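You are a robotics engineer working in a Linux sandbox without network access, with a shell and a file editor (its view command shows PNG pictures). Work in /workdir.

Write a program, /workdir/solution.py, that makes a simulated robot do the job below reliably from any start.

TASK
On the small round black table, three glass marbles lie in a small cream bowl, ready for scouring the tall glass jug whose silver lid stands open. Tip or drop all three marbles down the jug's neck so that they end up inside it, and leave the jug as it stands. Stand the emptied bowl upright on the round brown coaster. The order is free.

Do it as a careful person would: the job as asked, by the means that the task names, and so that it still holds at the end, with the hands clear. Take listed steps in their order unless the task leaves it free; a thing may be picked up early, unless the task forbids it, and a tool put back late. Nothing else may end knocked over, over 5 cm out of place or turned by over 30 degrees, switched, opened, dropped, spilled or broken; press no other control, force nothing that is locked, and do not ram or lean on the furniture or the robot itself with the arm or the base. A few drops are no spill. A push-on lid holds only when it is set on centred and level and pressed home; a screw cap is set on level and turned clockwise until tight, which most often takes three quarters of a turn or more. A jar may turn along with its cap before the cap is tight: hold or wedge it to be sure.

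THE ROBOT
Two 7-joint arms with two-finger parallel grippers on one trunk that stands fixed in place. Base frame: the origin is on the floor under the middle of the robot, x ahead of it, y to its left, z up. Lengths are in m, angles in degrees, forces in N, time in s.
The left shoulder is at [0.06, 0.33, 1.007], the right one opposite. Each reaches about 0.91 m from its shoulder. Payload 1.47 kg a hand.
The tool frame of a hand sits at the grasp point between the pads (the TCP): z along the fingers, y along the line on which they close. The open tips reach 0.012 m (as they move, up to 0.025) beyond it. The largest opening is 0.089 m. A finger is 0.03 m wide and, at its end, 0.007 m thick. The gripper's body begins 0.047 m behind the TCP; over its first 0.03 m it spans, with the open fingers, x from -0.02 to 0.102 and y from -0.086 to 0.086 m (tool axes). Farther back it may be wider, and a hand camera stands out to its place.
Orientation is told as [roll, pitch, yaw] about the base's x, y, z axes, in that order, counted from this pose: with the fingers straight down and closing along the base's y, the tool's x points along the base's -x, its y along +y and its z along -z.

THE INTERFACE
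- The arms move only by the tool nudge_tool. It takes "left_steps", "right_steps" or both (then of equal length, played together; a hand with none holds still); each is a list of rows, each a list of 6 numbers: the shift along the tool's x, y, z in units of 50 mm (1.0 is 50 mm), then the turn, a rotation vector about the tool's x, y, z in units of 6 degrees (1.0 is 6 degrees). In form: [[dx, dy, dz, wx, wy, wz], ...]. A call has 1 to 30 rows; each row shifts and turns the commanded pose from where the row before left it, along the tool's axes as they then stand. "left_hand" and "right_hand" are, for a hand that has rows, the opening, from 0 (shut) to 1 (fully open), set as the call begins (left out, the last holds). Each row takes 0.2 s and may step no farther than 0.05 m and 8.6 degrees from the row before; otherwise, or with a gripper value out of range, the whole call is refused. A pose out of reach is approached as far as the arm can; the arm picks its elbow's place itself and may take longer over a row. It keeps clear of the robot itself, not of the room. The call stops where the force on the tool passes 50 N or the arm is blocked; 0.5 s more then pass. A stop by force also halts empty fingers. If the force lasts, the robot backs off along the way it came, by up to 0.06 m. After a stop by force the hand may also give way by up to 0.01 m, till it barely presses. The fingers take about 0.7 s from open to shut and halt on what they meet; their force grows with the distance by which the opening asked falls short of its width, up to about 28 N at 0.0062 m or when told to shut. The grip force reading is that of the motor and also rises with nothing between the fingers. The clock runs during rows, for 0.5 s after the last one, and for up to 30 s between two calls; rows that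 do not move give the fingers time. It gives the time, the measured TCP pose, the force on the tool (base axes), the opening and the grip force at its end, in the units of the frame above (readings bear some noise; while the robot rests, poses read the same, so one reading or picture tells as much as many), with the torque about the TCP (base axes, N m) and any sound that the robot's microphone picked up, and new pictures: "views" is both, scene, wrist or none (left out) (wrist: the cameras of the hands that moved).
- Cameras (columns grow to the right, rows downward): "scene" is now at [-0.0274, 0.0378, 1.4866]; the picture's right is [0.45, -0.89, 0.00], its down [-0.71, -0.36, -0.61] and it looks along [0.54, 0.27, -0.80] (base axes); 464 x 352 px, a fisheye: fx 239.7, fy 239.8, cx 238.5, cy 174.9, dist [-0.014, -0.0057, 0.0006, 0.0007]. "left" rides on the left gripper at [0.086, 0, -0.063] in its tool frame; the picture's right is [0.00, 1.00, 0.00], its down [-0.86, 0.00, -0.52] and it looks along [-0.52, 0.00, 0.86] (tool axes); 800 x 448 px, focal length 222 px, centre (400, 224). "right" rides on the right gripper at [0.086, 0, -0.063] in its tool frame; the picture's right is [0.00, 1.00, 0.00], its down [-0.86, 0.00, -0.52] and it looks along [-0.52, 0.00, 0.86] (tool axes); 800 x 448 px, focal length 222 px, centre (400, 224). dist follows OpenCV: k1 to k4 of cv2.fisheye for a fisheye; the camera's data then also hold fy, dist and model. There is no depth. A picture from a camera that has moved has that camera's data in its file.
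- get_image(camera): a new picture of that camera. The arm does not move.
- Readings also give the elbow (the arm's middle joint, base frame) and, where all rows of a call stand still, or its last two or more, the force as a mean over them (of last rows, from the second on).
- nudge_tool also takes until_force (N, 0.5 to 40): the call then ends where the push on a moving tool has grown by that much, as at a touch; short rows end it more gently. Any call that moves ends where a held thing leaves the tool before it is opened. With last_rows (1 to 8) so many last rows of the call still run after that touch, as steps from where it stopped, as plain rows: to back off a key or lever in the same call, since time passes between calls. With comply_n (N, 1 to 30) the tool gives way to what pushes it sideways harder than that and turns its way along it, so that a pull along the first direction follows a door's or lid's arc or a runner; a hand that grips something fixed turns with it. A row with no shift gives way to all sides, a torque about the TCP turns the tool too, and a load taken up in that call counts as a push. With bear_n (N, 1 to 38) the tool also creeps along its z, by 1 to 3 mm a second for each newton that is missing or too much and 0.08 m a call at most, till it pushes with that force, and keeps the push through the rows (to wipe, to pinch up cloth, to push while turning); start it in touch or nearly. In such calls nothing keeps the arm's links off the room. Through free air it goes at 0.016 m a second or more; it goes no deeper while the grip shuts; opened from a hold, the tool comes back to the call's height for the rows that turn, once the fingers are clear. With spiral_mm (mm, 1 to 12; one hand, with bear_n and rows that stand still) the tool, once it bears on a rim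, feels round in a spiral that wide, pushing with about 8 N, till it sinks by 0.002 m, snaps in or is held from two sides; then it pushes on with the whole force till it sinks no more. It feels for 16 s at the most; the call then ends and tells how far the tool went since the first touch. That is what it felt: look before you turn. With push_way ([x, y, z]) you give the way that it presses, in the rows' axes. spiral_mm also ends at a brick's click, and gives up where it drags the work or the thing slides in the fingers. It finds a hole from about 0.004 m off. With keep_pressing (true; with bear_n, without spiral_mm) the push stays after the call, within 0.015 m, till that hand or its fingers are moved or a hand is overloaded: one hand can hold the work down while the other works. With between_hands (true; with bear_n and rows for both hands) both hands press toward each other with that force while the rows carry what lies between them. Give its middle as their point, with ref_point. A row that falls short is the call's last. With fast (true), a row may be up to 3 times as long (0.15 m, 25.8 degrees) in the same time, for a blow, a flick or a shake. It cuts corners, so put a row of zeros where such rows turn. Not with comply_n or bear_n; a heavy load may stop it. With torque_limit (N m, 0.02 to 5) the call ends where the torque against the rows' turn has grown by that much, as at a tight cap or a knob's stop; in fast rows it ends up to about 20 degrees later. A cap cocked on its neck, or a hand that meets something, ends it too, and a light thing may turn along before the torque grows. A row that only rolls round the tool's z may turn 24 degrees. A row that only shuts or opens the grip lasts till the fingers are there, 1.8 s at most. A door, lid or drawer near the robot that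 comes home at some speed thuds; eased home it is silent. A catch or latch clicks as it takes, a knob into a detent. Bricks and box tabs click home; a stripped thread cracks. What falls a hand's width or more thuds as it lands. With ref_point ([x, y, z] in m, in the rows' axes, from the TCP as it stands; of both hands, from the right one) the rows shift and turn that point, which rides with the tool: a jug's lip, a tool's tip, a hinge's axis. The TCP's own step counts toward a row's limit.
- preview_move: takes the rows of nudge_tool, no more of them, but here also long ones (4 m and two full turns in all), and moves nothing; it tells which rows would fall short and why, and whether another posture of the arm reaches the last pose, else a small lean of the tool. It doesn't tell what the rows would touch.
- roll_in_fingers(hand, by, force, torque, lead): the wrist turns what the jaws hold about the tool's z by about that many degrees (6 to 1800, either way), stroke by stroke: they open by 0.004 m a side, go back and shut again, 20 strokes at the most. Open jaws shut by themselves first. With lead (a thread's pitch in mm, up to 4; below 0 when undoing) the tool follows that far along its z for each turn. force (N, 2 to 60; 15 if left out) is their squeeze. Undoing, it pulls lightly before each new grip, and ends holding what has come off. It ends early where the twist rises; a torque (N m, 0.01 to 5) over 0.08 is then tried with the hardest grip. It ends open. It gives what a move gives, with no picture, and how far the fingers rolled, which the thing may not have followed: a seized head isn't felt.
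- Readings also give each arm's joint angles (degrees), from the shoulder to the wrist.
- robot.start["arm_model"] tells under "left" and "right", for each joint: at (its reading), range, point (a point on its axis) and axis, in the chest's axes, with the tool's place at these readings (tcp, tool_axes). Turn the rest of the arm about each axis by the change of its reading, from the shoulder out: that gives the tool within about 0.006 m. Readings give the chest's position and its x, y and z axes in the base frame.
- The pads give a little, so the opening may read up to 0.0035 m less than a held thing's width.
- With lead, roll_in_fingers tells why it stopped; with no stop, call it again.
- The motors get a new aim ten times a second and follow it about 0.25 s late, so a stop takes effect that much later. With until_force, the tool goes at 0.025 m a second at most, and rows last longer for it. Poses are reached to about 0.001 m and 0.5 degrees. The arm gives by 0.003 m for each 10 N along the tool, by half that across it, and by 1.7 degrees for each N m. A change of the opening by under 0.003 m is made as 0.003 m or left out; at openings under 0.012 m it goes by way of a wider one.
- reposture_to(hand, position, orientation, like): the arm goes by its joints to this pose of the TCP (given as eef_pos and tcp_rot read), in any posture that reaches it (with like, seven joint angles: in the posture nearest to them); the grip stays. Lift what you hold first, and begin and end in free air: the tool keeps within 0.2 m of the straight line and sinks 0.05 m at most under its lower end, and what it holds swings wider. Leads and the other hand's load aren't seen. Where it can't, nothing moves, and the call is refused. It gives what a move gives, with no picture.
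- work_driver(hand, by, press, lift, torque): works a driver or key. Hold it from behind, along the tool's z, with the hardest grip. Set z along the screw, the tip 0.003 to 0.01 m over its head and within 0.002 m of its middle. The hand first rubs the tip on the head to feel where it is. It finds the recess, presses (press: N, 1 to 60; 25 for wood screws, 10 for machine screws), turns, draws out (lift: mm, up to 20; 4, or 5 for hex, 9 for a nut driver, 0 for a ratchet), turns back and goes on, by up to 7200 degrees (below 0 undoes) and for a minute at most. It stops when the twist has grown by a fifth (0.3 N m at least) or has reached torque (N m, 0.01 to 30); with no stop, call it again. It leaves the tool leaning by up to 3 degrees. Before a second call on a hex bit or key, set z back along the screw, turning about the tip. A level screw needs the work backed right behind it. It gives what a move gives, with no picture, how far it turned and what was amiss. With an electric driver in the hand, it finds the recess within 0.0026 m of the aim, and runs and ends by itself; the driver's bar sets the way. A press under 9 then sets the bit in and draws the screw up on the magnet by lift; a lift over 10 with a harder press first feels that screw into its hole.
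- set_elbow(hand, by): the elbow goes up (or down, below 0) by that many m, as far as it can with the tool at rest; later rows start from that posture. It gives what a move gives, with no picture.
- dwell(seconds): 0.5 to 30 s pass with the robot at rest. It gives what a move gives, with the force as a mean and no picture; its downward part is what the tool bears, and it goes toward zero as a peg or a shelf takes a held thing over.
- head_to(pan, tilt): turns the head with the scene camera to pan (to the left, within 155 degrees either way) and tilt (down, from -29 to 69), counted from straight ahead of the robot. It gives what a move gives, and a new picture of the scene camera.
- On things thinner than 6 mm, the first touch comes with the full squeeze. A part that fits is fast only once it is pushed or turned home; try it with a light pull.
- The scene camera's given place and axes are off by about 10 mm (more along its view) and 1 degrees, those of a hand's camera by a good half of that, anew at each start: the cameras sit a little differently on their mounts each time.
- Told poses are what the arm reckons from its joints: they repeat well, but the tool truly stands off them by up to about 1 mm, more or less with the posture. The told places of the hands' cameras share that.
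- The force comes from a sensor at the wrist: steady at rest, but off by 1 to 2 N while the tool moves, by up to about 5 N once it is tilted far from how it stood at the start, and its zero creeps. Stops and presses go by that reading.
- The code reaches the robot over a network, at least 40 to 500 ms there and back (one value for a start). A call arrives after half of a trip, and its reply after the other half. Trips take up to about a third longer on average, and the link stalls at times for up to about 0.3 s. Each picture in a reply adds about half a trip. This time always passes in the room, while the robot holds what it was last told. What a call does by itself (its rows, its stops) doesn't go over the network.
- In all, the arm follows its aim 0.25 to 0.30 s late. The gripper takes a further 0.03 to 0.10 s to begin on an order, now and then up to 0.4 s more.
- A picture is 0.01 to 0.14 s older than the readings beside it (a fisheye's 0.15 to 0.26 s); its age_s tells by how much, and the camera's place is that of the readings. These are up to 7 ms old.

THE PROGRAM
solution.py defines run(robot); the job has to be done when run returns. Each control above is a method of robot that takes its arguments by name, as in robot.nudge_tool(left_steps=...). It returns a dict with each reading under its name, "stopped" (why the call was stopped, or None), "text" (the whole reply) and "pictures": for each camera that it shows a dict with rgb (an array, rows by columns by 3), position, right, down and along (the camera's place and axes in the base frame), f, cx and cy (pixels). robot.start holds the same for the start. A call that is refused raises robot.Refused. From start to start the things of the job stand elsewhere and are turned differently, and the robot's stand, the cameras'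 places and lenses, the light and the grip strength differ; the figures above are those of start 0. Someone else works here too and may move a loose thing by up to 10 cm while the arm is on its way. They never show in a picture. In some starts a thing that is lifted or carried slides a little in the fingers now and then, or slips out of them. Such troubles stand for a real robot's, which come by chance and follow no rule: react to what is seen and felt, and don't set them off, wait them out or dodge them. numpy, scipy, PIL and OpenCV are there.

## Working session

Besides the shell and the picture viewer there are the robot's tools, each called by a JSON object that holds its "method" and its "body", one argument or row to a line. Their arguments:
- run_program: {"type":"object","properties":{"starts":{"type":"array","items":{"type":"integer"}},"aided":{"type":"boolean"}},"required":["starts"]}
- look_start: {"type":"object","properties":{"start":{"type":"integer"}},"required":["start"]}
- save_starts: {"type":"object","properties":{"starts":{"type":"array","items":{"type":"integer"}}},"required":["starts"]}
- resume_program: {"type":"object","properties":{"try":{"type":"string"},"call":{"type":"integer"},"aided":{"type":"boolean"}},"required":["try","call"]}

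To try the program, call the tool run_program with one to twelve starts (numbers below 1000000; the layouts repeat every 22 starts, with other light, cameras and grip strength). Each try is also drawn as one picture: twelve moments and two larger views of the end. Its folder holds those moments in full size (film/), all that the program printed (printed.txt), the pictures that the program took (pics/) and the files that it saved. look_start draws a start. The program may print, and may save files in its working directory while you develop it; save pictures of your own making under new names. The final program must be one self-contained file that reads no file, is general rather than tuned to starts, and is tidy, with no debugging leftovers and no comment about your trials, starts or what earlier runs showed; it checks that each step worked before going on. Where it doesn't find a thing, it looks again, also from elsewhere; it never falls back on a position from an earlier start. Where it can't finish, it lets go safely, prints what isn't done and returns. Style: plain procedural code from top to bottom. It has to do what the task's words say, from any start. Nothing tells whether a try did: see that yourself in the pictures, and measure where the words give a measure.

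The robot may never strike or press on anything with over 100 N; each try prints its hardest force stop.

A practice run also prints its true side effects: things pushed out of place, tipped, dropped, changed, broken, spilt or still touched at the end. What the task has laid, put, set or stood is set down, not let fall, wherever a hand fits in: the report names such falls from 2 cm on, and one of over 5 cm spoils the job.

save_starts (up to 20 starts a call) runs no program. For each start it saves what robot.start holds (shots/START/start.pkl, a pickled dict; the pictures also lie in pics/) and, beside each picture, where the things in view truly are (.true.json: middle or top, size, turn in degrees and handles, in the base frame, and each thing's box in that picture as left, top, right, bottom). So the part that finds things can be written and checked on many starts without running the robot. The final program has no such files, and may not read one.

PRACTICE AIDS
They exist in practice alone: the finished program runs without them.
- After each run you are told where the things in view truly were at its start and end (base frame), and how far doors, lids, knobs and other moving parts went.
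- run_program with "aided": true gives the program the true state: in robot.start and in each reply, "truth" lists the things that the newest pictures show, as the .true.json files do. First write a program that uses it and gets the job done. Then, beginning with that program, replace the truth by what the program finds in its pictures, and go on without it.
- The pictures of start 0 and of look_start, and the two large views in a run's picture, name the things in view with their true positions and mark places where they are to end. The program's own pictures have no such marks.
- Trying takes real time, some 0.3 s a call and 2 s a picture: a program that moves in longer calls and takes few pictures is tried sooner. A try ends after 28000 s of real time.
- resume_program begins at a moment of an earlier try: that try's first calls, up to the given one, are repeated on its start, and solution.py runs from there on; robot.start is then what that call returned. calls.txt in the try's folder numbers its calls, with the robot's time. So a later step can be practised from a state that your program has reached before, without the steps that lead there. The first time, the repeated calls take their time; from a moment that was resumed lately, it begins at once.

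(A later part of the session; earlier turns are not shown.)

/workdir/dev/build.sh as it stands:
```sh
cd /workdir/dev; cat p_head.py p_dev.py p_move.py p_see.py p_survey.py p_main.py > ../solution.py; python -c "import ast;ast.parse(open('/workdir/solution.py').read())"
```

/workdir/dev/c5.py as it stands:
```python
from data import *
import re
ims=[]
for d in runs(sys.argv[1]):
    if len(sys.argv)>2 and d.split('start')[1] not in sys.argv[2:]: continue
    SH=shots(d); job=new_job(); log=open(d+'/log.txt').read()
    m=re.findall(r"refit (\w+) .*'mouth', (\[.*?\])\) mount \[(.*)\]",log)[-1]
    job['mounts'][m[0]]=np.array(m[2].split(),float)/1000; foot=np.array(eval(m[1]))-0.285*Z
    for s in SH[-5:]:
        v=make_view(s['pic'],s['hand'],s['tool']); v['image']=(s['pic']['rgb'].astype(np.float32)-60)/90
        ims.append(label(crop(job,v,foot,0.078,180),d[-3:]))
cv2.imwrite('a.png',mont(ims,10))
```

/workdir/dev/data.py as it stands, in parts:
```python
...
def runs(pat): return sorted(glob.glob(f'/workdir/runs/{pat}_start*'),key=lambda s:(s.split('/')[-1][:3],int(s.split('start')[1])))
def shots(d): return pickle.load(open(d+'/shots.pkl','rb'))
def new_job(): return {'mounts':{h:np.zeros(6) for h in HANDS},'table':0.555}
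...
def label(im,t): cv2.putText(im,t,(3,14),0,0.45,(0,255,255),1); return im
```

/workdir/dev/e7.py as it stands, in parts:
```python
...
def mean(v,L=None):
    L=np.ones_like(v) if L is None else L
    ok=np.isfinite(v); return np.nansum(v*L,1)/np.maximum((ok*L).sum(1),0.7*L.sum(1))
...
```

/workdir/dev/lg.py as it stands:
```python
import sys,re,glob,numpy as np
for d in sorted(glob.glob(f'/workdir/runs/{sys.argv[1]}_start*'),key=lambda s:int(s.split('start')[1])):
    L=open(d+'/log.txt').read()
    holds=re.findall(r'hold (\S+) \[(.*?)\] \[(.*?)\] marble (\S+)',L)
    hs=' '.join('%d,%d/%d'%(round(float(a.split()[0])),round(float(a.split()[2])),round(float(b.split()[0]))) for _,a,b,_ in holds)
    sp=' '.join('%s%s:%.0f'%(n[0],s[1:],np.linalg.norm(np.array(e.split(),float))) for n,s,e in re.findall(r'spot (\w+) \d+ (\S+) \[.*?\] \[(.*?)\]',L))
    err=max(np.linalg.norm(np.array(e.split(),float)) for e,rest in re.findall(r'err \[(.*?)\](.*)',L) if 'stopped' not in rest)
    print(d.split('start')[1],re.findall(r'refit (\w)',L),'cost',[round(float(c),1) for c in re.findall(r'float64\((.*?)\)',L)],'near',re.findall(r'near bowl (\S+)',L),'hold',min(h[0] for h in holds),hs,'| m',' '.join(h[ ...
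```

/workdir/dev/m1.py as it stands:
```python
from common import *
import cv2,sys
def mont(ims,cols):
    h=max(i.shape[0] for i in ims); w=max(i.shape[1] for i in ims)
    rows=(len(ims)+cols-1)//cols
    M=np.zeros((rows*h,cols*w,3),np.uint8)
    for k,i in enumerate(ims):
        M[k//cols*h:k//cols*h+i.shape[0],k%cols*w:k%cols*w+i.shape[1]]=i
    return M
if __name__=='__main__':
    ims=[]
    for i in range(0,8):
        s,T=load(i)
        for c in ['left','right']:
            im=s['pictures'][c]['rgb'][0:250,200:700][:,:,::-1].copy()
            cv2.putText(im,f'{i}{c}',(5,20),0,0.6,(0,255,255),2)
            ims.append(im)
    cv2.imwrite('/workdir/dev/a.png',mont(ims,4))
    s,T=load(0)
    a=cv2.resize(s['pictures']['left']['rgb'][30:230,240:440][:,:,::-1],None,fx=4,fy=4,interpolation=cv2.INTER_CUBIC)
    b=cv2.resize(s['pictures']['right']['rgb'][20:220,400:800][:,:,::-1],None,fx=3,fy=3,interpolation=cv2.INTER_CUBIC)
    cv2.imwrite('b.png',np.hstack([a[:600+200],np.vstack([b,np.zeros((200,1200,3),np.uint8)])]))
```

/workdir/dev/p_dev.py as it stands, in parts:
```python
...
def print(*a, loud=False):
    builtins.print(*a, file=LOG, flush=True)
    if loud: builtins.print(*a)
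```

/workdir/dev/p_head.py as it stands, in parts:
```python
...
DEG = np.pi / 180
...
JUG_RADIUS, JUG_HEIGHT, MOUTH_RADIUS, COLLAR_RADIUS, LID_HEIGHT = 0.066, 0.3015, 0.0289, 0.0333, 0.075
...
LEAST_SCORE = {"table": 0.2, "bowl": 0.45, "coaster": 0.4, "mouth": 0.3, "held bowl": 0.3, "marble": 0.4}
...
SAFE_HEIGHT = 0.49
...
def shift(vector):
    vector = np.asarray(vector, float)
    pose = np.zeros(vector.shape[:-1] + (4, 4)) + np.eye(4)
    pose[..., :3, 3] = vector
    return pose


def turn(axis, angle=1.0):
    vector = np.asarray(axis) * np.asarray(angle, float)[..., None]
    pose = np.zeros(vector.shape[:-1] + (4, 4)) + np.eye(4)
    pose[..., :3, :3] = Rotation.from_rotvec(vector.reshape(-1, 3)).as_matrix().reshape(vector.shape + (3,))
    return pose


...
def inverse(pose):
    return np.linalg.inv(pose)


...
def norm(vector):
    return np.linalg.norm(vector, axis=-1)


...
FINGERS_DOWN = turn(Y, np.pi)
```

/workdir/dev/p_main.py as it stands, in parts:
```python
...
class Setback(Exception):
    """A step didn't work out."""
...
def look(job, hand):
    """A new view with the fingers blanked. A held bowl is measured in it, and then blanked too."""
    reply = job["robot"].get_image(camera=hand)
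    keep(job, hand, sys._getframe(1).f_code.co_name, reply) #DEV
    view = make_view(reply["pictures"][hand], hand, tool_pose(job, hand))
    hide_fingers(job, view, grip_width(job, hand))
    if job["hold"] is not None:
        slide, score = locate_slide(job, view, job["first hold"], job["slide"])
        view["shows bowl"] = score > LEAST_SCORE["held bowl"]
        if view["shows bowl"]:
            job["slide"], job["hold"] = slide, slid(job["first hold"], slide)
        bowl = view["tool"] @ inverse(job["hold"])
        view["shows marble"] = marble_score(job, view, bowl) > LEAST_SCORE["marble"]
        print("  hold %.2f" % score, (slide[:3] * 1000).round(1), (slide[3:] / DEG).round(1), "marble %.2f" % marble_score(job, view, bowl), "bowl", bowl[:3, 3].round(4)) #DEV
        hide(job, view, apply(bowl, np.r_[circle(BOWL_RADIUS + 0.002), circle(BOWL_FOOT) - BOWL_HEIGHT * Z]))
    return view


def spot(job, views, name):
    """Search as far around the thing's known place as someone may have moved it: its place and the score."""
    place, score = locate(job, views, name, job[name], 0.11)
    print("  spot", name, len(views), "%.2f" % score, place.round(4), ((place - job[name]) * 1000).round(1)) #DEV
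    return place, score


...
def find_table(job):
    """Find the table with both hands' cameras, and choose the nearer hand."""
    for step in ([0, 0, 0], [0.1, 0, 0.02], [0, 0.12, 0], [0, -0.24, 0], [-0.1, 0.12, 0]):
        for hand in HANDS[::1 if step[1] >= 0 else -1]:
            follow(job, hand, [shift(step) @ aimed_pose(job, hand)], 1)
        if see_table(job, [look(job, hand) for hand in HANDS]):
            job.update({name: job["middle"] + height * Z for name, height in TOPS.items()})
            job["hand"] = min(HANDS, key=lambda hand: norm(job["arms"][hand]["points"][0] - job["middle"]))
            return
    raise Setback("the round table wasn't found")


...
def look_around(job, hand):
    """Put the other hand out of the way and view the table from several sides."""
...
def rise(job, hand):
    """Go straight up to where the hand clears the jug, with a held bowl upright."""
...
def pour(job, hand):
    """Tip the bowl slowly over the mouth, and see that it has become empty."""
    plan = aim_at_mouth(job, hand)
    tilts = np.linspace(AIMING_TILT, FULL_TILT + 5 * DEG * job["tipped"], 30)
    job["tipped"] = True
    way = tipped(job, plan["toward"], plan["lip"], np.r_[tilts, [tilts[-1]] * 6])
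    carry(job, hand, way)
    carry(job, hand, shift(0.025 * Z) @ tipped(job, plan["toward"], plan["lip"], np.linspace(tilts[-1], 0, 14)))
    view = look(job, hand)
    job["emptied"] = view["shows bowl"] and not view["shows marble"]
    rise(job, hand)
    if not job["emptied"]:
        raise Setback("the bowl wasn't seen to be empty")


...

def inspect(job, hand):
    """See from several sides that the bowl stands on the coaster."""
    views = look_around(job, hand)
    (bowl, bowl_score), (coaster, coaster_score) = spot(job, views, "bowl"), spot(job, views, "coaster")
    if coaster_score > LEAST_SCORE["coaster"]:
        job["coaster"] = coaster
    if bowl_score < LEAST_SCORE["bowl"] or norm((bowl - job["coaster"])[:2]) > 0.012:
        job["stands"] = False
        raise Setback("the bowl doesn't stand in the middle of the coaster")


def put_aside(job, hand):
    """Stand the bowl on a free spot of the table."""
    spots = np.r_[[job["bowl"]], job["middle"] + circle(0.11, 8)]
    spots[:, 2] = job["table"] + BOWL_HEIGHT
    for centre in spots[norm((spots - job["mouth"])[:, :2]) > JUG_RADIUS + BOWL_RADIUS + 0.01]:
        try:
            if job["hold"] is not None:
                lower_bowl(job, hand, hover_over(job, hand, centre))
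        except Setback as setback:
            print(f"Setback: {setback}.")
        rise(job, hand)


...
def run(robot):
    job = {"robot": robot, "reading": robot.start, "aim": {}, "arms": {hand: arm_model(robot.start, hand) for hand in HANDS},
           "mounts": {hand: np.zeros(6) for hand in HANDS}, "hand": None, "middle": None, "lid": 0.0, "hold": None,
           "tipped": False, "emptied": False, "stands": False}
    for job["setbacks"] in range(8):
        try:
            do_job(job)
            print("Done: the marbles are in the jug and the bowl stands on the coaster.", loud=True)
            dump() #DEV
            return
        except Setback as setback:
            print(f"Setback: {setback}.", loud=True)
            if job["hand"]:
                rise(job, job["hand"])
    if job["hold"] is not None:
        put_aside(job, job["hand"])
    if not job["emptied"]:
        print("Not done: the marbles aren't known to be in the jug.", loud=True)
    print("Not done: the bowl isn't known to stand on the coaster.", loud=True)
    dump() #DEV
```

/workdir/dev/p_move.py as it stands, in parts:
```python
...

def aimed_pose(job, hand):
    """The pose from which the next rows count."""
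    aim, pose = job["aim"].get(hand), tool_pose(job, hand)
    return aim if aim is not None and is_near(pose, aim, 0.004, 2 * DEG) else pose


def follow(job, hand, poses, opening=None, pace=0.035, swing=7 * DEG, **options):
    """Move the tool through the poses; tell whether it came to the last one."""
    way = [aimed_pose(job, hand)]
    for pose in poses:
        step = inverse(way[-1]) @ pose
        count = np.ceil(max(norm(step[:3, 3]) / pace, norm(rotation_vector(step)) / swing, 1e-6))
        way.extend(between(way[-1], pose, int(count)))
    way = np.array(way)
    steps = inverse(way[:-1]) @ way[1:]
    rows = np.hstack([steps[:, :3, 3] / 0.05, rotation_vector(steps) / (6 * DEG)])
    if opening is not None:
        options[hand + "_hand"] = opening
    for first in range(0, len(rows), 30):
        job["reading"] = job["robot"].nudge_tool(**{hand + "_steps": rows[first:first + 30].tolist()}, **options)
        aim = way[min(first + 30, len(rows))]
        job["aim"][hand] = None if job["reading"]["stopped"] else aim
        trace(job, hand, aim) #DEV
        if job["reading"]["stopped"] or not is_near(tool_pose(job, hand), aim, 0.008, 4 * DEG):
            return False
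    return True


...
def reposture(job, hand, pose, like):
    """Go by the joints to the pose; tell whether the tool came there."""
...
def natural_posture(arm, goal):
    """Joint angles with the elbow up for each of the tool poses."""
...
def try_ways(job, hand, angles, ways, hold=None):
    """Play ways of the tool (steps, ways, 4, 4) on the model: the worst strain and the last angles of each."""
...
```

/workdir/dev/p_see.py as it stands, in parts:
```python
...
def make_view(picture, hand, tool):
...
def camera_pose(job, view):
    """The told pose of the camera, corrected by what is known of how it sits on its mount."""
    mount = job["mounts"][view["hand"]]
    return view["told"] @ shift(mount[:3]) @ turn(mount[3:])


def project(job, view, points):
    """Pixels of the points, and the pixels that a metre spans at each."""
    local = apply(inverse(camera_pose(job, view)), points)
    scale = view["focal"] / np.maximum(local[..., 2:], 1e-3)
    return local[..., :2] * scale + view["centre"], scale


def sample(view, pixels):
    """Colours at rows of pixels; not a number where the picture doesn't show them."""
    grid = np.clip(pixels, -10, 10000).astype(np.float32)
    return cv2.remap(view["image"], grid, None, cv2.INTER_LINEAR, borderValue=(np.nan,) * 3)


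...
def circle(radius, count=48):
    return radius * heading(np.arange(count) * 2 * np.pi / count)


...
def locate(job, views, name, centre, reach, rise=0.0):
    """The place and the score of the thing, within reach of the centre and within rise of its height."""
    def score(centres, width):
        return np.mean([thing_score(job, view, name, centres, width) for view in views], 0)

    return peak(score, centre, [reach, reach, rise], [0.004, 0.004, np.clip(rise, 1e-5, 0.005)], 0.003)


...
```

```bash
cd /workdir/dev
python - <<'EOF'
s=open('p_move.py').read()
a=s.index('def aimed_pose'); b=s.index('def follow')
s=s[:a]+s[b:]
s=s.replace('aimed_pose','tool_pose').replace('''        job["aim"][hand] = None if job["reading"]["stopped"] else aim
''','').replace('''    job["aim"][hand] = None
''','')
open('p_move.py','w').write(s)
s=open('p_main.py').read()
s=s.replace('aimed_pose','tool_pose').replace('"aim": {}, ','')
a=s.index('def inspect'); b=s.index('def put_aside')
s=s[:a]+'''def is_on_coaster(job, views):
    """Tell whether the views show the bowl at the coaster's place, and no bare coaster elsewhere."""
    (bowl, bowl_score), (coaster, coaster_score) = spot(job, views, "bowl"), spot(job, views, "coaster")
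    if coaster_score > LEAST_SCORE["coaster"]:
        job["coaster"] = coaster
    return bowl_score > LEAST_SCORE["bowl"] and norm((bowl - job["coaster"])[:2]) < 0.012


def look_down_neck(job, hand, view):
    """Views from around the jug's axis, which together show all of its bottom through the neck."""
    poses = turn(Z, np.arange(18) * 20 * DEG) @ FINGERS_DOWN
    poses[:, :3, 3] = job["mouth"] - poses[:, :3, :3] @ (inverse(view["tool"]) @ camera_pose(job, view))[:3, 3]
    poses[:, 2, 3] = job["table"] + SAFE_HEIGHT
    ways = shift(circle(0.018, 5) - 0.08 * Z)[:, None] @ poses
    postures = natural_posture(job["arms"][hand], poses)
    strain = try_ways(job, hand, postures, np.r_[[poses], ways])[0]
    easiest = np.argmin(strain)
    if strain[easiest] >= 100 or not reposture(job, hand, poses[easiest], postures[easiest]):
        raise Setback("the camera didn't get over the jug")
    views = [look(job, hand) for pose in ways[:, easiest] if follow(job, hand, [pose])]
    rise(job, hand)
    return views


def inspect(job, hand):
    """See that the bowl stands on the coaster, and count the marbles in the jug."""
    view = look(job, hand)
    if not (is_on_coaster(job, [view]) or is_on_coaster(job, look_around(job, hand))):
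        job["stands"] = False
        raise Setback("the bowl doesn't stand in the middle of the coaster")
    look_down_neck(job, hand, view)


'''+s[b:]
s=s.replace('''    job["tipped"] = True
''','''    job["tippings"] += 1
''').replace('FULL_TILT + 5 * DEG * job["tipped"]','FULL_TILT + 5 * DEG * (job["tippings"] > 0)').replace('"tipped": False','"tippings": 0')
s=s.replace('''job["emptied"] = view["shows bowl"] and not view["shows marble"]''','''job["emptied"] = (view["shows bowl"] and not view["shows marble"]) or job["tippings"] > 1''')
open('p_main.py','w').write(s)
EOF
sh build.sh
```

```text
(no output)
```

{"method": "run_program", "body": {
  "starts": [113,114,115,116,117,118,119,120,121,122]
}}

```text
start 113: the program ran to its end; ended at 105 s after 60 calls; force stops 0; side effects: none; picture: runs/010_start113/film.png
truly, at the start (base frame, m): marble middle [0.447, -0.102, 0.57], turned -48.0 degrees; claret jug middle [0.471, 0.116, 0.705], turned 43.0 degrees; marble middle [0.442, -0.076, 0.57], turned -48.0 degrees; marble middle [0.421, -0.095, 0.57], turned -48.0 degrees; small cream bowl middle [0.437, -0.091, 0.576], turned -48.0 degrees; leather coaster middle [0.533, -0.03, 0.558], turned 125.0 degrees; claret jug lid middle [0.498, 0.141, 0.891], turned to 100.0 degrees (shut 0.0, open 100.0)
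truly, at the end (base frame, m): marble middle [0.446, 0.074, 0.573], turned 40.0 degrees; claret jug middle [0.471, 0.116, 0.705], turned 43.0 degrees; marble middle [0.421, 0.096, 0.573], turned 32.0 degrees; marble middle [0.468, 0.105, 0.573], turned -117.0 degrees; small cream bowl middle [0.534, -0.031, 0.582], turned -47.0 degrees; leather coaster middle [0.533, -0.03, 0.558], turned 125.0 degrees; claret jug lid middle [0.498, 0.141, 0.891], turned to 100.0 degrees (shut 0.0, open 100.0)
truly, parts that move: claret jug lid turns from 0 (shut) to 100 (open) degrees: 100 at the start, 100 to 100 on the way, 100 at the end
Done: the marbles are in the jug and the bowl stands on the coaster.

start 114: the program ran to its end; ended at 124 s after 75 calls; force stops 0; side effects: none; picture: runs/010_start114/film.png
truly, at the start (base frame, m): marble middle [0.514, 0.01, 0.57], turned -45.0 degrees; claret jug middle [0.478, 0.227, 0.705], turned 48.0 degrees; marble middle [0.507, 0.036, 0.57], turned -45.0 degrees; marble middle [0.488, 0.016, 0.57], turned -45.0 degrees; small cream bowl middle [0.503, 0.021, 0.576], turned -45.0 degrees; leather coaster middle [0.655, 0.125, 0.558], turned -19.0 degrees; claret jug lid middle [0.503, 0.255, 0.891], turned to 100.0 degrees (shut 0.0, open 100.0)
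truly, at the end (base frame, m): marble middle [0.499, 0.211, 0.573], turned 52.0 degrees; claret jug middle [0.478, 0.227, 0.705], turned 48.0 degrees; marble middle [0.476, 0.19, 0.573], turned 122.0 degrees; marble middle [0.424, 0.218, 0.573], turned -113.0 degrees; small cream bowl middle [0.657, 0.121, 0.582], turned -41.0 degrees; leather coaster middle [0.655, 0.125, 0.558], turned -19.0 degrees; claret jug lid middle [0.503, 0.255, 0.891], turned to 100.0 degrees (shut 0.0, open 100.0)
truly, parts that move: claret jug lid turns from 0 (shut) to 100 (open) degrees: 100 at the start, 100 to 100 on the way, 100 at the end
Setback: the jug's lid wasn't seen clearly.
Done: the marbles are in the jug and the bowl stands on the coaster.

start 115: the program ran to its end; ended at 97 s after 60 calls; force stops 0; side effects: none; picture: runs/010_start115/film.png
truly, at the start (base frame, m): marble middle [0.411, -0.073, 0.57], turned -48.0 degrees; claret jug middle [0.334, 0.107, 0.705], turned 139.0 degrees; marble middle [0.406, -0.046, 0.57], turned -48.0 degrees; marble middle [0.385, -0.065, 0.57], turned -48.0 degrees; small cream bowl middle [0.401, -0.062, 0.576], turned -48.0 degrees; leather coaster middle [0.513, 0.018, 0.558], turned 71.0 degrees; claret jug lid middle [0.306, 0.131, 0.891], turned to 100.0 degrees (shut 0.0, open 100.0)
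truly, at the end (base frame, m): marble middle [0.366, 0.144, 0.573], turned -82.0 degrees; claret jug middle [0.334, 0.107, 0.705], turned 139.0 degrees; marble middle [0.343, 0.121, 0.573], turned 112.0 degrees; marble middle [0.31, 0.079, 0.573], turned 48.0 degrees; small cream bowl middle [0.517, 0.02, 0.582], turned -46.0 degrees; leather coaster middle [0.513, 0.018, 0.558], turned 71.0 degrees; claret jug lid middle [0.306, 0.131, 0.891], turned to 100.0 degrees (shut 0.0, open 100.0)
truly, parts that move: claret jug lid turns from 0 (shut) to 100 (open) degrees: 100 at the start, 100 to 100 on the way, 100 at the end
Done: the marbles are in the jug and the bowl stands on the coaster.

start 116: the program ran to its end; ended at 129 s after 72 calls; force stops 0; side effects: none; picture: runs/010_start116/film.png
truly, at the start (base frame, m): marble middle [0.489, -0.097, 0.57], turned -39.0 degrees; claret jug middle [0.419, 0.099, 0.705], turned 64.0 degrees; marble middle [0.48, -0.072, 0.57], turned -39.0 degrees; marble middle [0.463, -0.094, 0.57], turned -39.0 degrees; small cream bowl middle [0.478, -0.088, 0.576], turned -39.0 degrees; leather coaster middle [0.611, 0.017, 0.558], turned -12.0 degrees; claret jug lid middle [0.436, 0.132, 0.891], turned to 100.0 degrees (shut 0.0, open 100.0)
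truly, at the end (base frame, m): marble middle [0.391, 0.042, 0.573], turned -168.0 degrees; claret jug middle [0.419, 0.099, 0.705], turned 64.0 degrees; marble middle [0.38, 0.061, 0.573], turned 154.0 degrees; marble middle [0.375, 0.103, 0.573], turned 148.0 degrees; small cream bowl middle [0.613, 0.015, 0.582], turned -32.0 degrees; leather coaster middle [0.611, 0.017, 0.558], turned -12.0 degrees; claret jug lid middle [0.436, 0.132, 0.891], turned to 100.0 degrees (shut 0.0, open 100.0)
truly, parts that move: claret jug lid turns from 0 (shut) to 100 (open) degrees: 100 at the start, 100 to 100 on the way, 100 at the end
Done: the marbles are in the jug and the bowl stands on the coaster.

start 117: the program ran to its end; ended at 94 s after 60 calls; force stops 0; side effects: none; picture: runs/010_start117/film.png
truly, at the start (base frame, m): marble middle [0.476, 0.108, 0.57], turned 141.0 degrees; claret jug middle [0.485, -0.087, 0.705], turned -127.0 degrees; marble middle [0.485, 0.083, 0.57], turned 141.0 degrees; marble middle [0.503, 0.105, 0.57], turned 141.0 degrees; small cream bowl middle [0.488, 0.099, 0.576], turned 141.0 degrees; leather coaster middle [0.345, -0.029, 0.558], turned -161.0 degrees; claret jug lid middle [0.462, -0.117, 0.891], turned to 100.0 degrees (shut 0.0, open 100.0)
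truly, at the end (base frame, m): marble middle [0.45, -0.078, 0.573], turned -78.0 degrees; claret jug middle [0.485, -0.087, 0.705], turned -127.0 degrees; marble middle [0.464, -0.036, 0.573], turned -36.0 degrees; small cream bowl middle [0.349, -0.028, 0.582], turned -160.0 degrees; leather coaster middle [0.345, -0.029, 0.558], turned -161.0 degrees; claret jug lid middle [0.462, -0.117, 0.891], turned to 100.0 degrees (shut 0.0, open 100.0)
truly, parts that move: claret jug lid turns from 0 (shut) to 100 (open) degrees: 100 at the start, 100 to 100 on the way, 100 at the end
Done: the marbles are in the jug and the bowl stands on the coaster.

start 118: the program ran to its end; ended at 125 s after 72 calls; force stops 0; side effects: none; picture: runs/010_start118/film.png
truly, at the start (base frame, m): marble middle [0.481, -0.111, 0.57], turned -45.0 degrees; claret jug middle [0.466, 0.088, 0.705], turned 46.0 degrees; marble middle [0.475, -0.085, 0.57], turned -45.0 degrees; marble middle [0.455, -0.105, 0.57], turned -45.0 degrees; small cream bowl middle [0.471, -0.101, 0.576], turned -45.0 degrees; leather coaster middle [0.632, -0.042, 0.558], turned -153.0 degrees; claret jug lid middle [0.492, 0.114, 0.891], turned to 100.0 degrees (shut 0.0, open 100.0)
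truly, at the end (base frame, m): marble middle [0.441, 0.114, 0.573], turned -6.0 degrees; claret jug middle [0.466, 0.088, 0.705], turned 46.0 degrees; marble middle [0.42, 0.087, 0.573], turned 156.0 degrees; marble middle [0.441, 0.069, 0.573], turned -51.0 degrees; small cream bowl middle [0.632, -0.043, 0.582], turned -47.0 degrees; leather coaster middle [0.632, -0.042, 0.558], turned -153.0 degrees; claret jug lid middle [0.492, 0.114, 0.891], turned to 100.0 degrees (shut 0.0, open 100.0)
truly, parts that move: claret jug lid turns from 0 (shut) to 100 (open) degrees: 100 at the start, 100 to 100 on the way, 100 at the end
Done: the marbles are in the jug and the bowl stands on the coaster.

start 119: the program ran to its end; ended at 122 s after 62 calls; force stops 0; side effects: none; picture: runs/010_start119/film.png
truly, at the start (base frame, m): marble middle [0.548, -0.19, 0.57], turned -49.0 degrees; claret jug middle [0.532, -0.003, 0.705], turned -49.0 degrees; marble middle [0.544, -0.163, 0.57], turned -49.0 degrees; marble middle [0.522, -0.182, 0.57], turned -49.0 degrees; small cream bowl middle [0.538, -0.179, 0.576], turned -49.0 degrees; leather coaster middle [0.723, -0.118, 0.558], turned 126.0 degrees; claret jug lid middle [0.556, -0.031, 0.891], turned to 100.0 degrees (shut 0.0, open 100.0)
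truly, at the end (base frame, m): marble middle [0.494, 0.04, 0.573], turned 50.0 degrees; claret jug middle [0.531, -0.003, 0.705], turned -49.0 degrees; marble middle [0.532, 0.054, 0.573], turned 44.0 degrees; marble middle [0.508, 0.016, 0.573], turned 22.0 degrees; small cream bowl middle [0.723, -0.119, 0.582], turned -35.0 degrees; leather coaster middle [0.723, -0.118, 0.558], turned 126.0 degrees; claret jug lid middle [0.556, -0.031, 0.891], turned to 100.0 degrees (shut 0.0, open 100.0)
truly, parts that move: claret jug lid turns from 0 (shut) to 100 (open) degrees: 100 at the start, 100 to 100 on the way, 100 at the end
Done: the marbles are in the jug and the bowl stands on the coaster.

start 120: the program ran to its end; ended at 120 s after 60 calls; force stops 0; side effects: none; picture: runs/010_start120/film.png
truly, at the start (base frame, m): marble middle [0.485, -0.127, 0.57], turned -46.0 degrees; claret jug middle [0.439, 0.079, 0.705], turned -25.0 degrees; marble middle [0.479, -0.101, 0.57], turned -46.0 degrees; marble middle [0.459, -0.12, 0.57], turned -46.0 degrees; small cream bowl middle [0.474, -0.116, 0.576], turned -46.0 degrees; leather coaster middle [0.58, -0.01, 0.558], turned -133.0 degrees; claret jug lid middle [0.473, 0.064, 0.891], turned to 100.0 degrees (shut 0.0, open 100.0)
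truly, at the end (base frame, m): marble middle [0.462, 0.085, 0.573], turned -64.0 degrees; claret jug middle [0.439, 0.079, 0.705], turned -25.0 degrees; marble middle [0.439, 0.035, 0.573], turned -132.0 degrees; marble middle [0.424, 0.119, 0.573], turned -134.0 degrees; small cream bowl middle [0.579, -0.012, 0.582], turned -90.0 degrees; leather coaster middle [0.58, -0.01, 0.558], turned -133.0 degrees; claret jug lid middle [0.473, 0.064, 0.891], turned to 100.0 degrees (shut 0.0, open 100.0)
truly, parts that move: claret jug lid turns from 0 (shut) to 100 (open) degrees: 100 at the start, 100 to 100 on the way, 100 at the end
Done: the marbles are in the jug and the bowl stands on the coaster.

start 121: the program ran to its end; ended at 95 s after 60 calls; force stops 0; side effects: none; picture: runs/010_start121/film.png
truly, at the start (base frame, m): marble middle [0.495, 0.079, 0.57], turned 137.0 degrees; claret jug middle [0.478, -0.099, 0.705], turned -40.0 degrees; marble middle [0.502, 0.053, 0.57], turned 137.0 degrees; marble middle [0.521, 0.073, 0.57], turned 137.0 degrees; small cream bowl middle [0.506, 0.068, 0.576], turned 137.0 degrees; leather coaster middle [0.333, -0.001, 0.558], turned -50.0 degrees; claret jug lid middle [0.506, -0.123, 0.891], turned to 100.0 degrees (shut 0.0, open 100.0)
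truly, at the end (base frame, m): marble middle [0.462, -0.113, 0.573], turned 10.0 degrees; claret jug middle [0.478, -0.099, 0.705], turned -40.0 degrees; marble middle [0.457, -0.062, 0.573], turned 172.0 degrees; marble middle [0.446, -0.046, 0.573], turned -56.0 degrees; small cream bowl middle [0.334, -0.003, 0.582], turned 84.0 degrees; leather coaster middle [0.333, -0.001, 0.558], turned -50.0 degrees; claret jug lid middle [0.506, -0.123, 0.891], turned to 100.0 degrees (shut 0.0, open 100.0)
truly, parts that move: claret jug lid turns from 0 (shut) to 100 (open) degrees: 100 at the start, 100 to 100 on the way, 100 at the end
Done: the marbles are in the jug and the bowl stands on the coaster.

start 122: the program ran to its end; ended at 126 s after 60 calls; force stops 0; side effects: none; picture: runs/010_start122/film.png
truly, at the start (base frame, m): marble middle [0.474, -0.098, 0.57], turned -50.0 degrees; claret jug middle [0.439, 0.107, 0.705], turned -61.0 degrees; marble middle [0.47, -0.072, 0.57], turned -50.0 degrees; marble middle [0.448, -0.09, 0.57], turned -50.0 degrees; small cream bowl middle [0.464, -0.087, 0.576], turned -50.0 degrees; leather coaster middle [0.585, -0.027, 0.558], turned -76.0 degrees; claret jug lid middle [0.458, 0.074, 0.891], turned to 100.0 degrees (shut 0.0, open 100.0)
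truly, at the end (base frame, m): marble middle [0.464, 0.129, 0.573], turned 173.0 degrees; claret jug middle [0.439, 0.107, 0.705], turned -61.0 degrees; marble middle [0.411, 0.126, 0.573], turned 165.0 degrees; marble middle [0.416, 0.101, 0.573], turned -10.0 degrees; small cream bowl middle [0.585, -0.028, 0.582], turned -16.0 degrees; leather coaster middle [0.585, -0.027, 0.558], turned -76.0 degrees; claret jug lid middle [0.458, 0.074, 0.891], turned to 100.0 degrees (shut 0.0, open 100.0)
truly, parts that move: claret jug lid turns from 0 (shut) to 100 (open) degrees: 100 at the start, 100 to 100 on the way, 100 at the end
Done: the marbles are in the jug and the bowl stands on the coaster.
```

```bash
cd /workdir/dev; python lg.py 010 | tr -d "'"; grep -B14 -A1 "^survey" ../runs/010_start114/log.txt | head -18 | cut -c1-230; sed -i 's/(s\[.pic.\]\[.rgb.\].astype(np.float32)-60)\/90/s["pic"]["rgb"].astype(np.float32)\/110/' c5.py; python c5.py 010
```

```text
113 [l] cost [0.4, 0.8] near [0.94] hold 0.74 1,0/0 0,0/0 0,1/-1 0,1/0 -1,2/2 -1,1/1 0,0/2 | m .59 .64 .57 .20 .22 .22 .25 | b.91:1 m.33:2 m.50:1 m.64:0 m.13:136 c.78:1 c.69:2 c.37:0 b.92:1 c.13:5 | touch [1.7] err 2.2 lid [3.6] []
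114 [l] cost [0.2, 1.6] near [0.93] hold 0.65 -1,1/0 -3,4/3 -3,4/3 -4,4/3 -4,5/5 -5,7/7 -5,7/7 | m .62 .48 .52 .29 .33 .30 .33 | b.92:0 m.69:2 m.64:1 m.68:1 m.19:9 c.84:2 c.81:1 c.54:2 b.94:3 c.20:15 | touch [-1.2] err 1.8 lid [0.3, 5.0] ["Setback: the jugs lid wasnt seen clearly."]
115 [l] cost [0.4, 1.0] near [0.97] hold 0.63 -2,1/1 -2,1/1 -2,1/1 -2,3/3 -2,2/3 -2,2/3 -2,1/3 | m .64 .79 .82 .36 .30 .28 .26 | b.98:1 m.73:3 m.71:1 m.62:0 m.19:156 c.93:1 c.89:1 c.50:1 b.99:4 c.22:17 | touch [3.7] err 1.9 lid [4.4] []
116 [r] cost [1.2, 1.0] near [0.89] hold 0.52 -3,-1/1 -3,-1/2 -2,-1/1 -3,-1/2 -3,-1/2 -3,0/1 -3,-1/2 | m .55 .41 .72 .29 .27 .26 .26 | b.94:1 m.72:1 m.52:3 m.59:3 m.19:112 c.86:1 c.82:0 c.44:0 b.92:2 c.24:7 | touch [0.8] err 1.4 lid [5.7, 4.5] []
117 [l] cost [0.9, 1.4] near [0.99] hold 0.62 -2,3/3 -3,4/5 -3,4/5 -3,5/7 -7,5/11 -7,6/15 -7,6/15 | m .61 .53 .53 .35 .33 .31 .29 | b.98:1 m.55:1 m.44:1 m.63:0 m.72:1 c.81:0 c.78:0 c.62:2 b.97:3 c.18:11 | touch [1.2] err 2.3 lid [5.4] []
118 [r] cost [0.9, 0.8] near [0.97] hold 0.67 -1,0/1 -1,0/1 -1,0/2 -1,-1/2 -1,-1/2 -2,0/1 -2,0/2 | m .59 .62 .62 .26 .28 .30 .31 | b.99:1 m.80:0 m.71:0 m.65:0 m.29:105 c.86:1 c.85:0 c.45:1 b.98:2 c.21:7 | touch [0.9] err 2.8 lid [3.6, 5.2] []
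119 [r] cost [1.4] near [0.88] hold 0.58 -1,1/0 -2,2/-1 -3,2/3 -2,3/3 -3,3/2 -5,4/3 -3,4/4 -3,4/5 | m .65 .63 .55 .54 .27 .24 .25 .24 | b.88:2 m.52:1 m.63:1 m.59:2 m.54:0 m.28:109 c.80:1 c.77:1 c.45:1 b.91:1 c.19:23 | touch [-0.3] err 2.1 lid [5.2] []
120 [r] cost [1.8, 0.4] near [0.92] hold 0.64 -1,0/1 -2,0/1 -1,0/1 -5,0/2 -4,0/2 -2,2/0 -2,1/0 | m .57 .60 .45 .15 .19 .25 .27 | b.93:1 m.54:4 m.58:1 m.52:0 m.26:7 c.84:1 c.71:2 c.36:1 b.95:3 c.21:6 | touch [-0.0] err 1.7 lid [4.7] []
121 [r] cost [0.9, 0.4] near [0.87] hold 0.60 -1,-1/0 -1,-1/0 -1,-1/1 -1,0/2 -1,0/2 -2,0/2 0,-1/1 | m .59 .52 .67 .25 .25 .25 .27 | b.86:0 m.62:1 m.54:1 m.61:1 m.69:1 c.74:0 c.65:1 c.37:0 b.89:2 c.16:5 | touch [3.8] err 2.4 lid [3.8] []
122 [l] cost [0.6, 3.5] near [0.98] hold 0.75 -2,0/0 -5,0/2 -2,0/0 -5,0/5 -2,3/1 -4,5/8 -4,6/12 | m .71 .62 .44 .25 .26 .33 .31 | b.99:1 m.54:3 m.62:1 m.59:0 m.17:9 c.88:0 c.86:0 c.53:1 b.98:1 c.18:3 | touch [0.4] err 1.9 lid [4.8] []
  table [0.53  0.131 0.566] 0.34
   bowl [0.95, 0.88, 0.87, 0.88, 0.92]
   coaster [0.83, 0.84, 0.84, 0.84, 0.84]
   misses ['bowl', 'bowl', 'bowl', 'bowl', 'bowl', 'coaster', 'coaster', 'coaster', 'coaster', 'coaster'] [0.4 0.2 0.8 0.1 0.2 1.  0.1 0.5 0.2 0.6]
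   mouth [0.53, 0.63, 0.61, 0.56, 0.63]
   misses ['bowl', 'bowl', 'bowl', 'bowl', 'bowl', 'coaster', 'coaster', 'coaster', 'coaster', 'coaster', 'mouth', 'mouth', 'mouth', 'mouth', 'mouth'] [1.5 0.4 0.8 0.5 0.1 0.7 0.1 0.3 0.2 0.7 0.1 4.5 2.7 0.2 3.9]
   bowl [0.95, 0.89, 0.88, 0.89, 0.92]
   coaster [0.83, 0.85, 0.84, 0.85, 0.85]
   mouth [0.64, 0.68, 0.65, 0.62, 0.68]
   misses ['bowl', 'bowl', 'bowl', 'bowl', 'bowl', 'coaster', 'coaster', 'coaster', 'coaster', 'coaster', 'mouth', 'mouth', 'mouth', 'mouth', 'mouth'] [1.3 0.3 1.2 0.5 0.1 0.3 0.2 0.4 0.2 0.6 0.1 0.1 0.5 2.  0.3]
   bowl [0.95, 0.89, 0.88, 0.89, 0.92]
   coaster [0.83, 0.85, 0.84, 0.85, 0.85]
   mouth [0.64, 0.68, 0.65, 0.58, 0.68]
   misses ['bowl', 'bowl', 'bowl', 'bowl', 'bowl', 'coaster', 'coaster', 'coaster', 'coaster', 'coaster', 'mouth', 'mouth', 'mouth', 'mouth', 'mouth'] [1.2 0.4 1.1 0.5 0.1 0.3 0.2 0.4 0.2 0.7 0.3 1.1 0.2 2.1 0. ]
survey left table 0.5583 ('bowl', [0.5014, 0.0208, 0.5978]) ('coaster', [0.6515, 0.1229, 0.5633]) ('mouth', [0.4692, 0.2126, 0.8598]) lid 50 0.3 mount [ 7.3  1.8 -7.1 -5.   5.4 -2.3]
Setback: the jug's lid wasn't seen clearly.
--
  table [0.532 0.117 0.567] 0.54
```

View /workdir/dev/a.png

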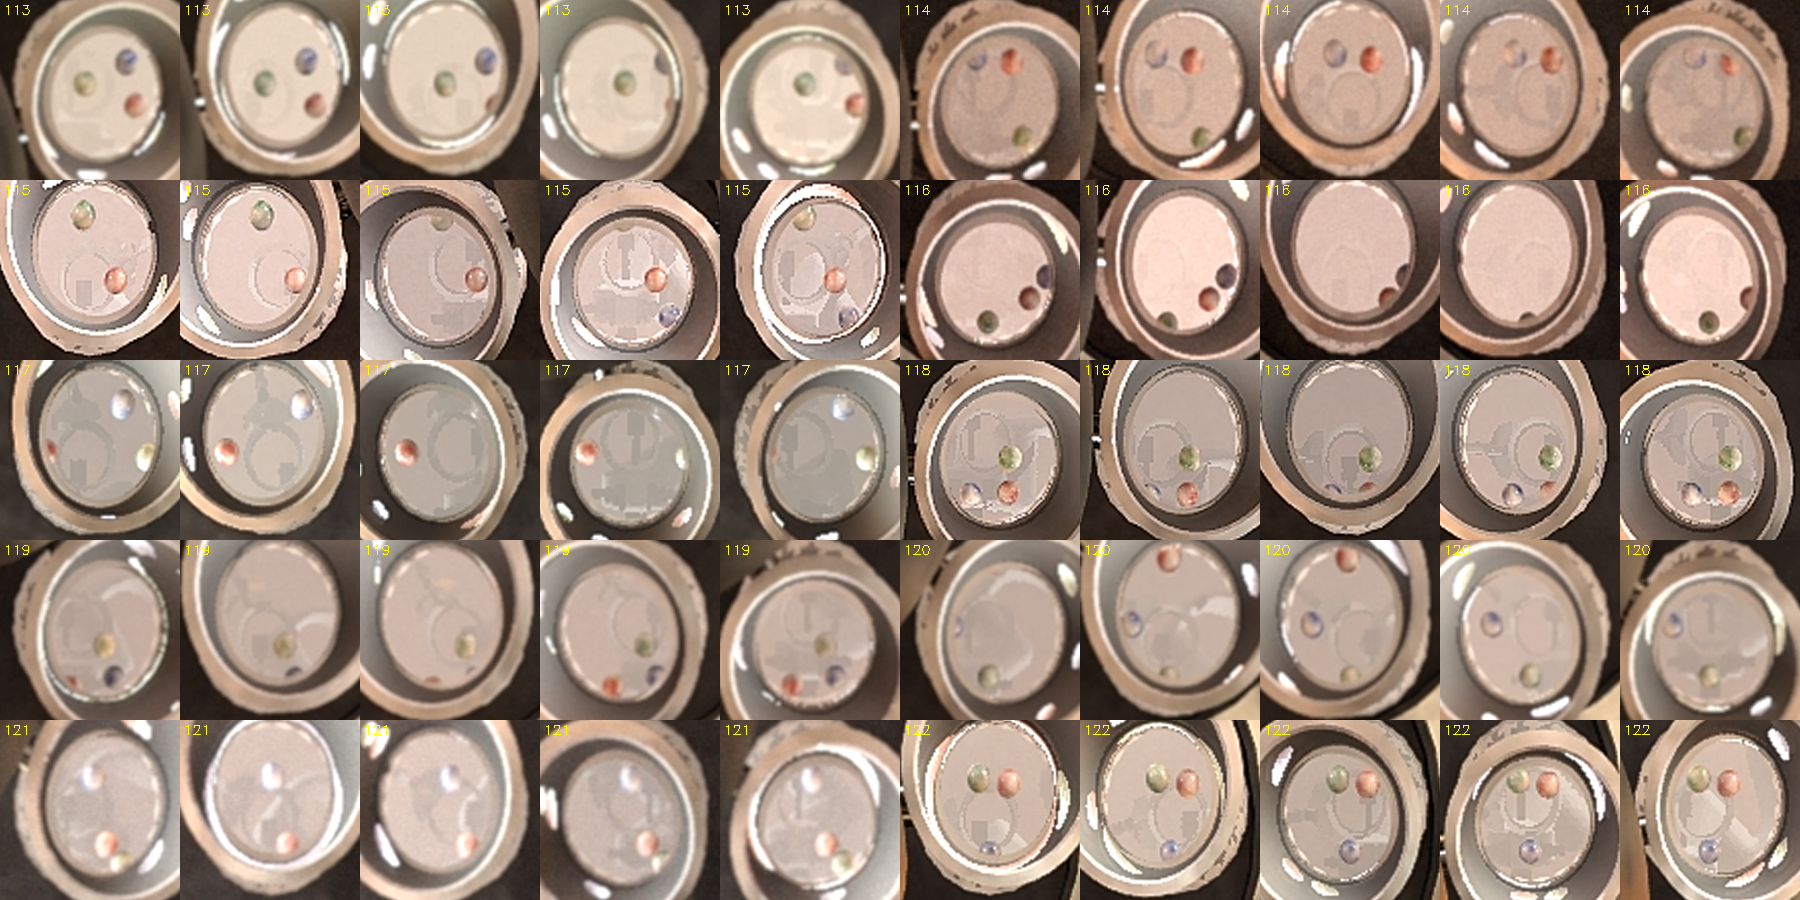

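```bash
cd /workdir/dev; cat > e14.py <<'EOF'
from data import *
import re
NECK_RADIUS,NECK_DEPTH=float(sys.argv[2]),float(sys.argv[3])
def count_marbles(job, views):
    across = np.arange(-0.06, 0.061, 0.002)
    bottom = job["mouth"] + np.stack(np.meshgrid(across, across, [0.018 - JUG_HEIGHT]), -1)[:, :, 0]
    tints, weights = 0, 0
    raw=0
    for view in views:
        rays = camera_pose(job, view)[:3, 3] - bottom
        at_neck = bottom + rays * (JUG_HEIGHT - 0.018 - NECK_DEPTH) / rays[..., 2:]
        seen = norm((at_neck - job["mouth"])[..., :2]) < NECK_RADIUS
        colours = sample(view, project(job, view, bottom)[0])
        tint = colours / (colours.sum(-1, keepdims=True) + 1e-6)
        tints = tints + cv2.GaussianBlur((tint - np.median(tint[seen], 0)) * seen[..., None], (0, 0), 2)
        weights = weights + cv2.GaussianBlur(1.0 * seen, (0, 0), 2)
        raw=raw+np.dstack([colours*seen[...,None],seen])
    strength = norm(tints) / np.maximum(weights, 1)
    ims.append(cv2.resize((raw[...,2::-1]/(raw[...,3:]+1e-6)*150).clip(0,255).astype(np.uint8),(180,180)))
    ims.append(label(cv2.resize(np.dstack([(strength*5000).clip(0,255).astype(np.uint8)]*3),(180,180)),d[-3:]))
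    out=[]
    for k in range(5):
        out.append(strength.max())
        strength[norm(bottom - bottom.reshape(-1, 3)[np.argmax(strength)]) < 0.015] = 0
    return np.array(out)
ims=[]
for d in runs(sys.argv[1]):
    SH=shots(d); job=new_job(); log=open(d+'/log.txt').read()
    m=re.findall(r"refit (\w+) .*'mouth', (\[.*?\])\) mount \[(.*)\]",log)[-1]
    job['mounts'][m[0]]=np.array(m[2].split(),float)/1000; job['mouth']=np.array(eval(m[1]))
    V=[make_view(s['pic'],s['hand'],s['tool']) for s in SH[-5:]]
    p,v=locate(job,V,'mouth',job['mouth'],0.008); e=(p-job['mouth'])*1000
    if len(sys.argv)>4: job['mouth']=p
    print(d[-3:],(count_marbles(job,V)*1000).round(1),e.round(1),round(v,2))
cv2.imwrite('a.png',mont(ims,10))
EOF
python e14.py 010 0.0225 0.07 1
```

```text
113 [79.1 42.4 26.8 12.7  8. ] [-0.1 -0.1 -0. ] 0.5
114 [109.4  49.9  18.9  17.3  14.5] [-1.9  0.9 -0. ] 0.52
115 [65.7 27.4 21.5 21.2  7.8] [ 0.9  0.2 -0. ] 0.56
116 [90.1 47.5 27.9  9.   7.5] [0.5 0.1 0. ] 0.61
117 [101.3  39.9  31.5  19.9   8. ] [ 0.7  0.5 -0. ] 0.53
118 [81.4 48.8 16.7 11.5  8.4] [-0.2 -0.1 -0. ] 0.56
119 [119.2  39.8  21.1  15.6  11.1] [-0.3  0.2  0. ] 0.5
120 [90.8 26.6 20.9 16.3  9.7] [-1.   1.6 -0. ] 0.51
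121 [56.3 28.8 26.9  6.7  6.6] [-0.6  1.2 -0.1] 0.5
122 [71.7 33.  32.4 23.2 13.3] [-0.2  0.3  0. ] 0.51
```

View /workdir/dev/a.png

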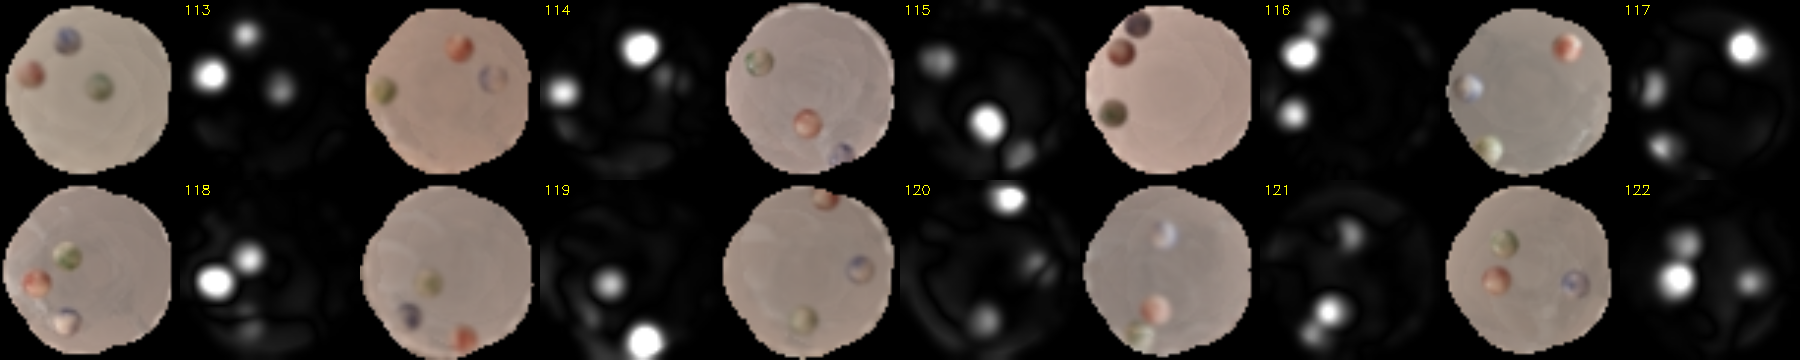

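```bash
cd /workdir/dev; python - <<'EOF'
s=open('e14.py').read()
a=s.index('def count_marbles'); b=s.index('ims=[]')
s=s[:a]+'''def count_marbles(job, views):
    across = np.arange(-0.066, 0.067, 0.002)
    bottom = job["mouth"] + np.stack(np.meshgrid(across, across, [0.018 - JUG_HEIGHT]), -1)[:, :, 0]
    total, count = 0, 0
    for view in views:
        rays = camera_pose(job, view)[:3, 3] - bottom
        at_neck = bottom + rays * (JUG_HEIGHT - 0.018 - NECK_DEPTH) / rays[..., 2:]
        seen = norm((at_neck - job["mouth"])[..., :2]) < NECK_RADIUS
        colours = np.log(sample(view, project(job, view, bottom)[0]) + 0.01)
        total, count = total + np.where(seen[..., None], colours - np.median(colours[seen], 0), 0), count + seen
    step = total / np.maximum(count, 1)[..., None]
    odd = np.clip(norm(step - K * step.mean(-1, keepdims=True)) / A - B, 0, 1)
    strength = cv2.GaussianBlur(odd, (0, 0), 2.5)
    ims.append(cv2.resize((step[...,::-1]*250+128).clip(0,255).astype(np.uint8),(180,180)))
    ims.append(label(cv2.resize(np.dstack([(odd*255).clip(0,255).astype(np.uint8)]*3),(180,180)),d[-3:]))
    out=[]
    for k in range(5):
        out.append(strength.max())
        strength[norm(bottom - bottom.reshape(-1, 3)[np.argmax(strength)]) < 0.017] = 0
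    return np.array(out)/10
K,A,B=map(float,sys.argv[4:7])
'''+s[b:]
s=s.replace("if len(sys.argv)>4: job['mouth']=p","job['mouth']=p").replace(".round(1),e.round(1),round(v,2))",".round(0))")
open('e14.py','w').write(s)
EOF
for p in "0.85 0.04 0.7" "0.7 0.05 0.7" "0.8 0.04 0.9"; do echo $p; python e14.py 010 0.0225 0.07 $p | tr '\n' ' '; echo; done
```

```text
0.85 0.04 0.7
113 [89. 83. 83. 14. 11.] 114 [90. 87. 53. 35. 25.] 115 [90. 84. 65. 23. 20.] 116 [88. 85. 84. 49. 36.] 117 [91. 84. 76. 25. 22.] 118 [92. 86. 70. 63. 38.] 119 [92. 84. 67. 41. 30.] 120 [78. 78. 63. 27. 23.] 121 [91. 89. 73. 17. 16.] 122 [91. 82. 78. 16. 16.] 
0.7 0.05 0.7
113 [88. 88. 85. 31. 29.] 114 [88. 88. 56. 55. 50.] 115 [89. 80. 62. 54. 45.] 116 [90. 88. 87. 75. 74.] 117 [91. 85. 78. 64. 45.] 118 [95. 86. 78. 74. 68.] 119 [92. 82. 73. 63. 54.] 120 [76. 73. 66. 45. 44.] 121 [91. 89. 73. 36. 26.] 122 [90. 80. 78. 52. 45.] 
0.8 0.04 0.9
113 [87. 84. 83. 15. 14.] 114 [89. 86. 50. 37. 32.] 115 [89. 81. 61. 30. 22.] 116 [88. 85. 85. 55. 45.] 117 [91. 84. 75. 34. 25.] 118 [92. 85. 70. 62. 38.] 119 [92. 82. 68. 49. 32.] 120 [76. 73. 61. 30. 28.] 121 [90. 88. 71. 23. 17.] 122 [90. 80. 76. 23. 19.] 
```

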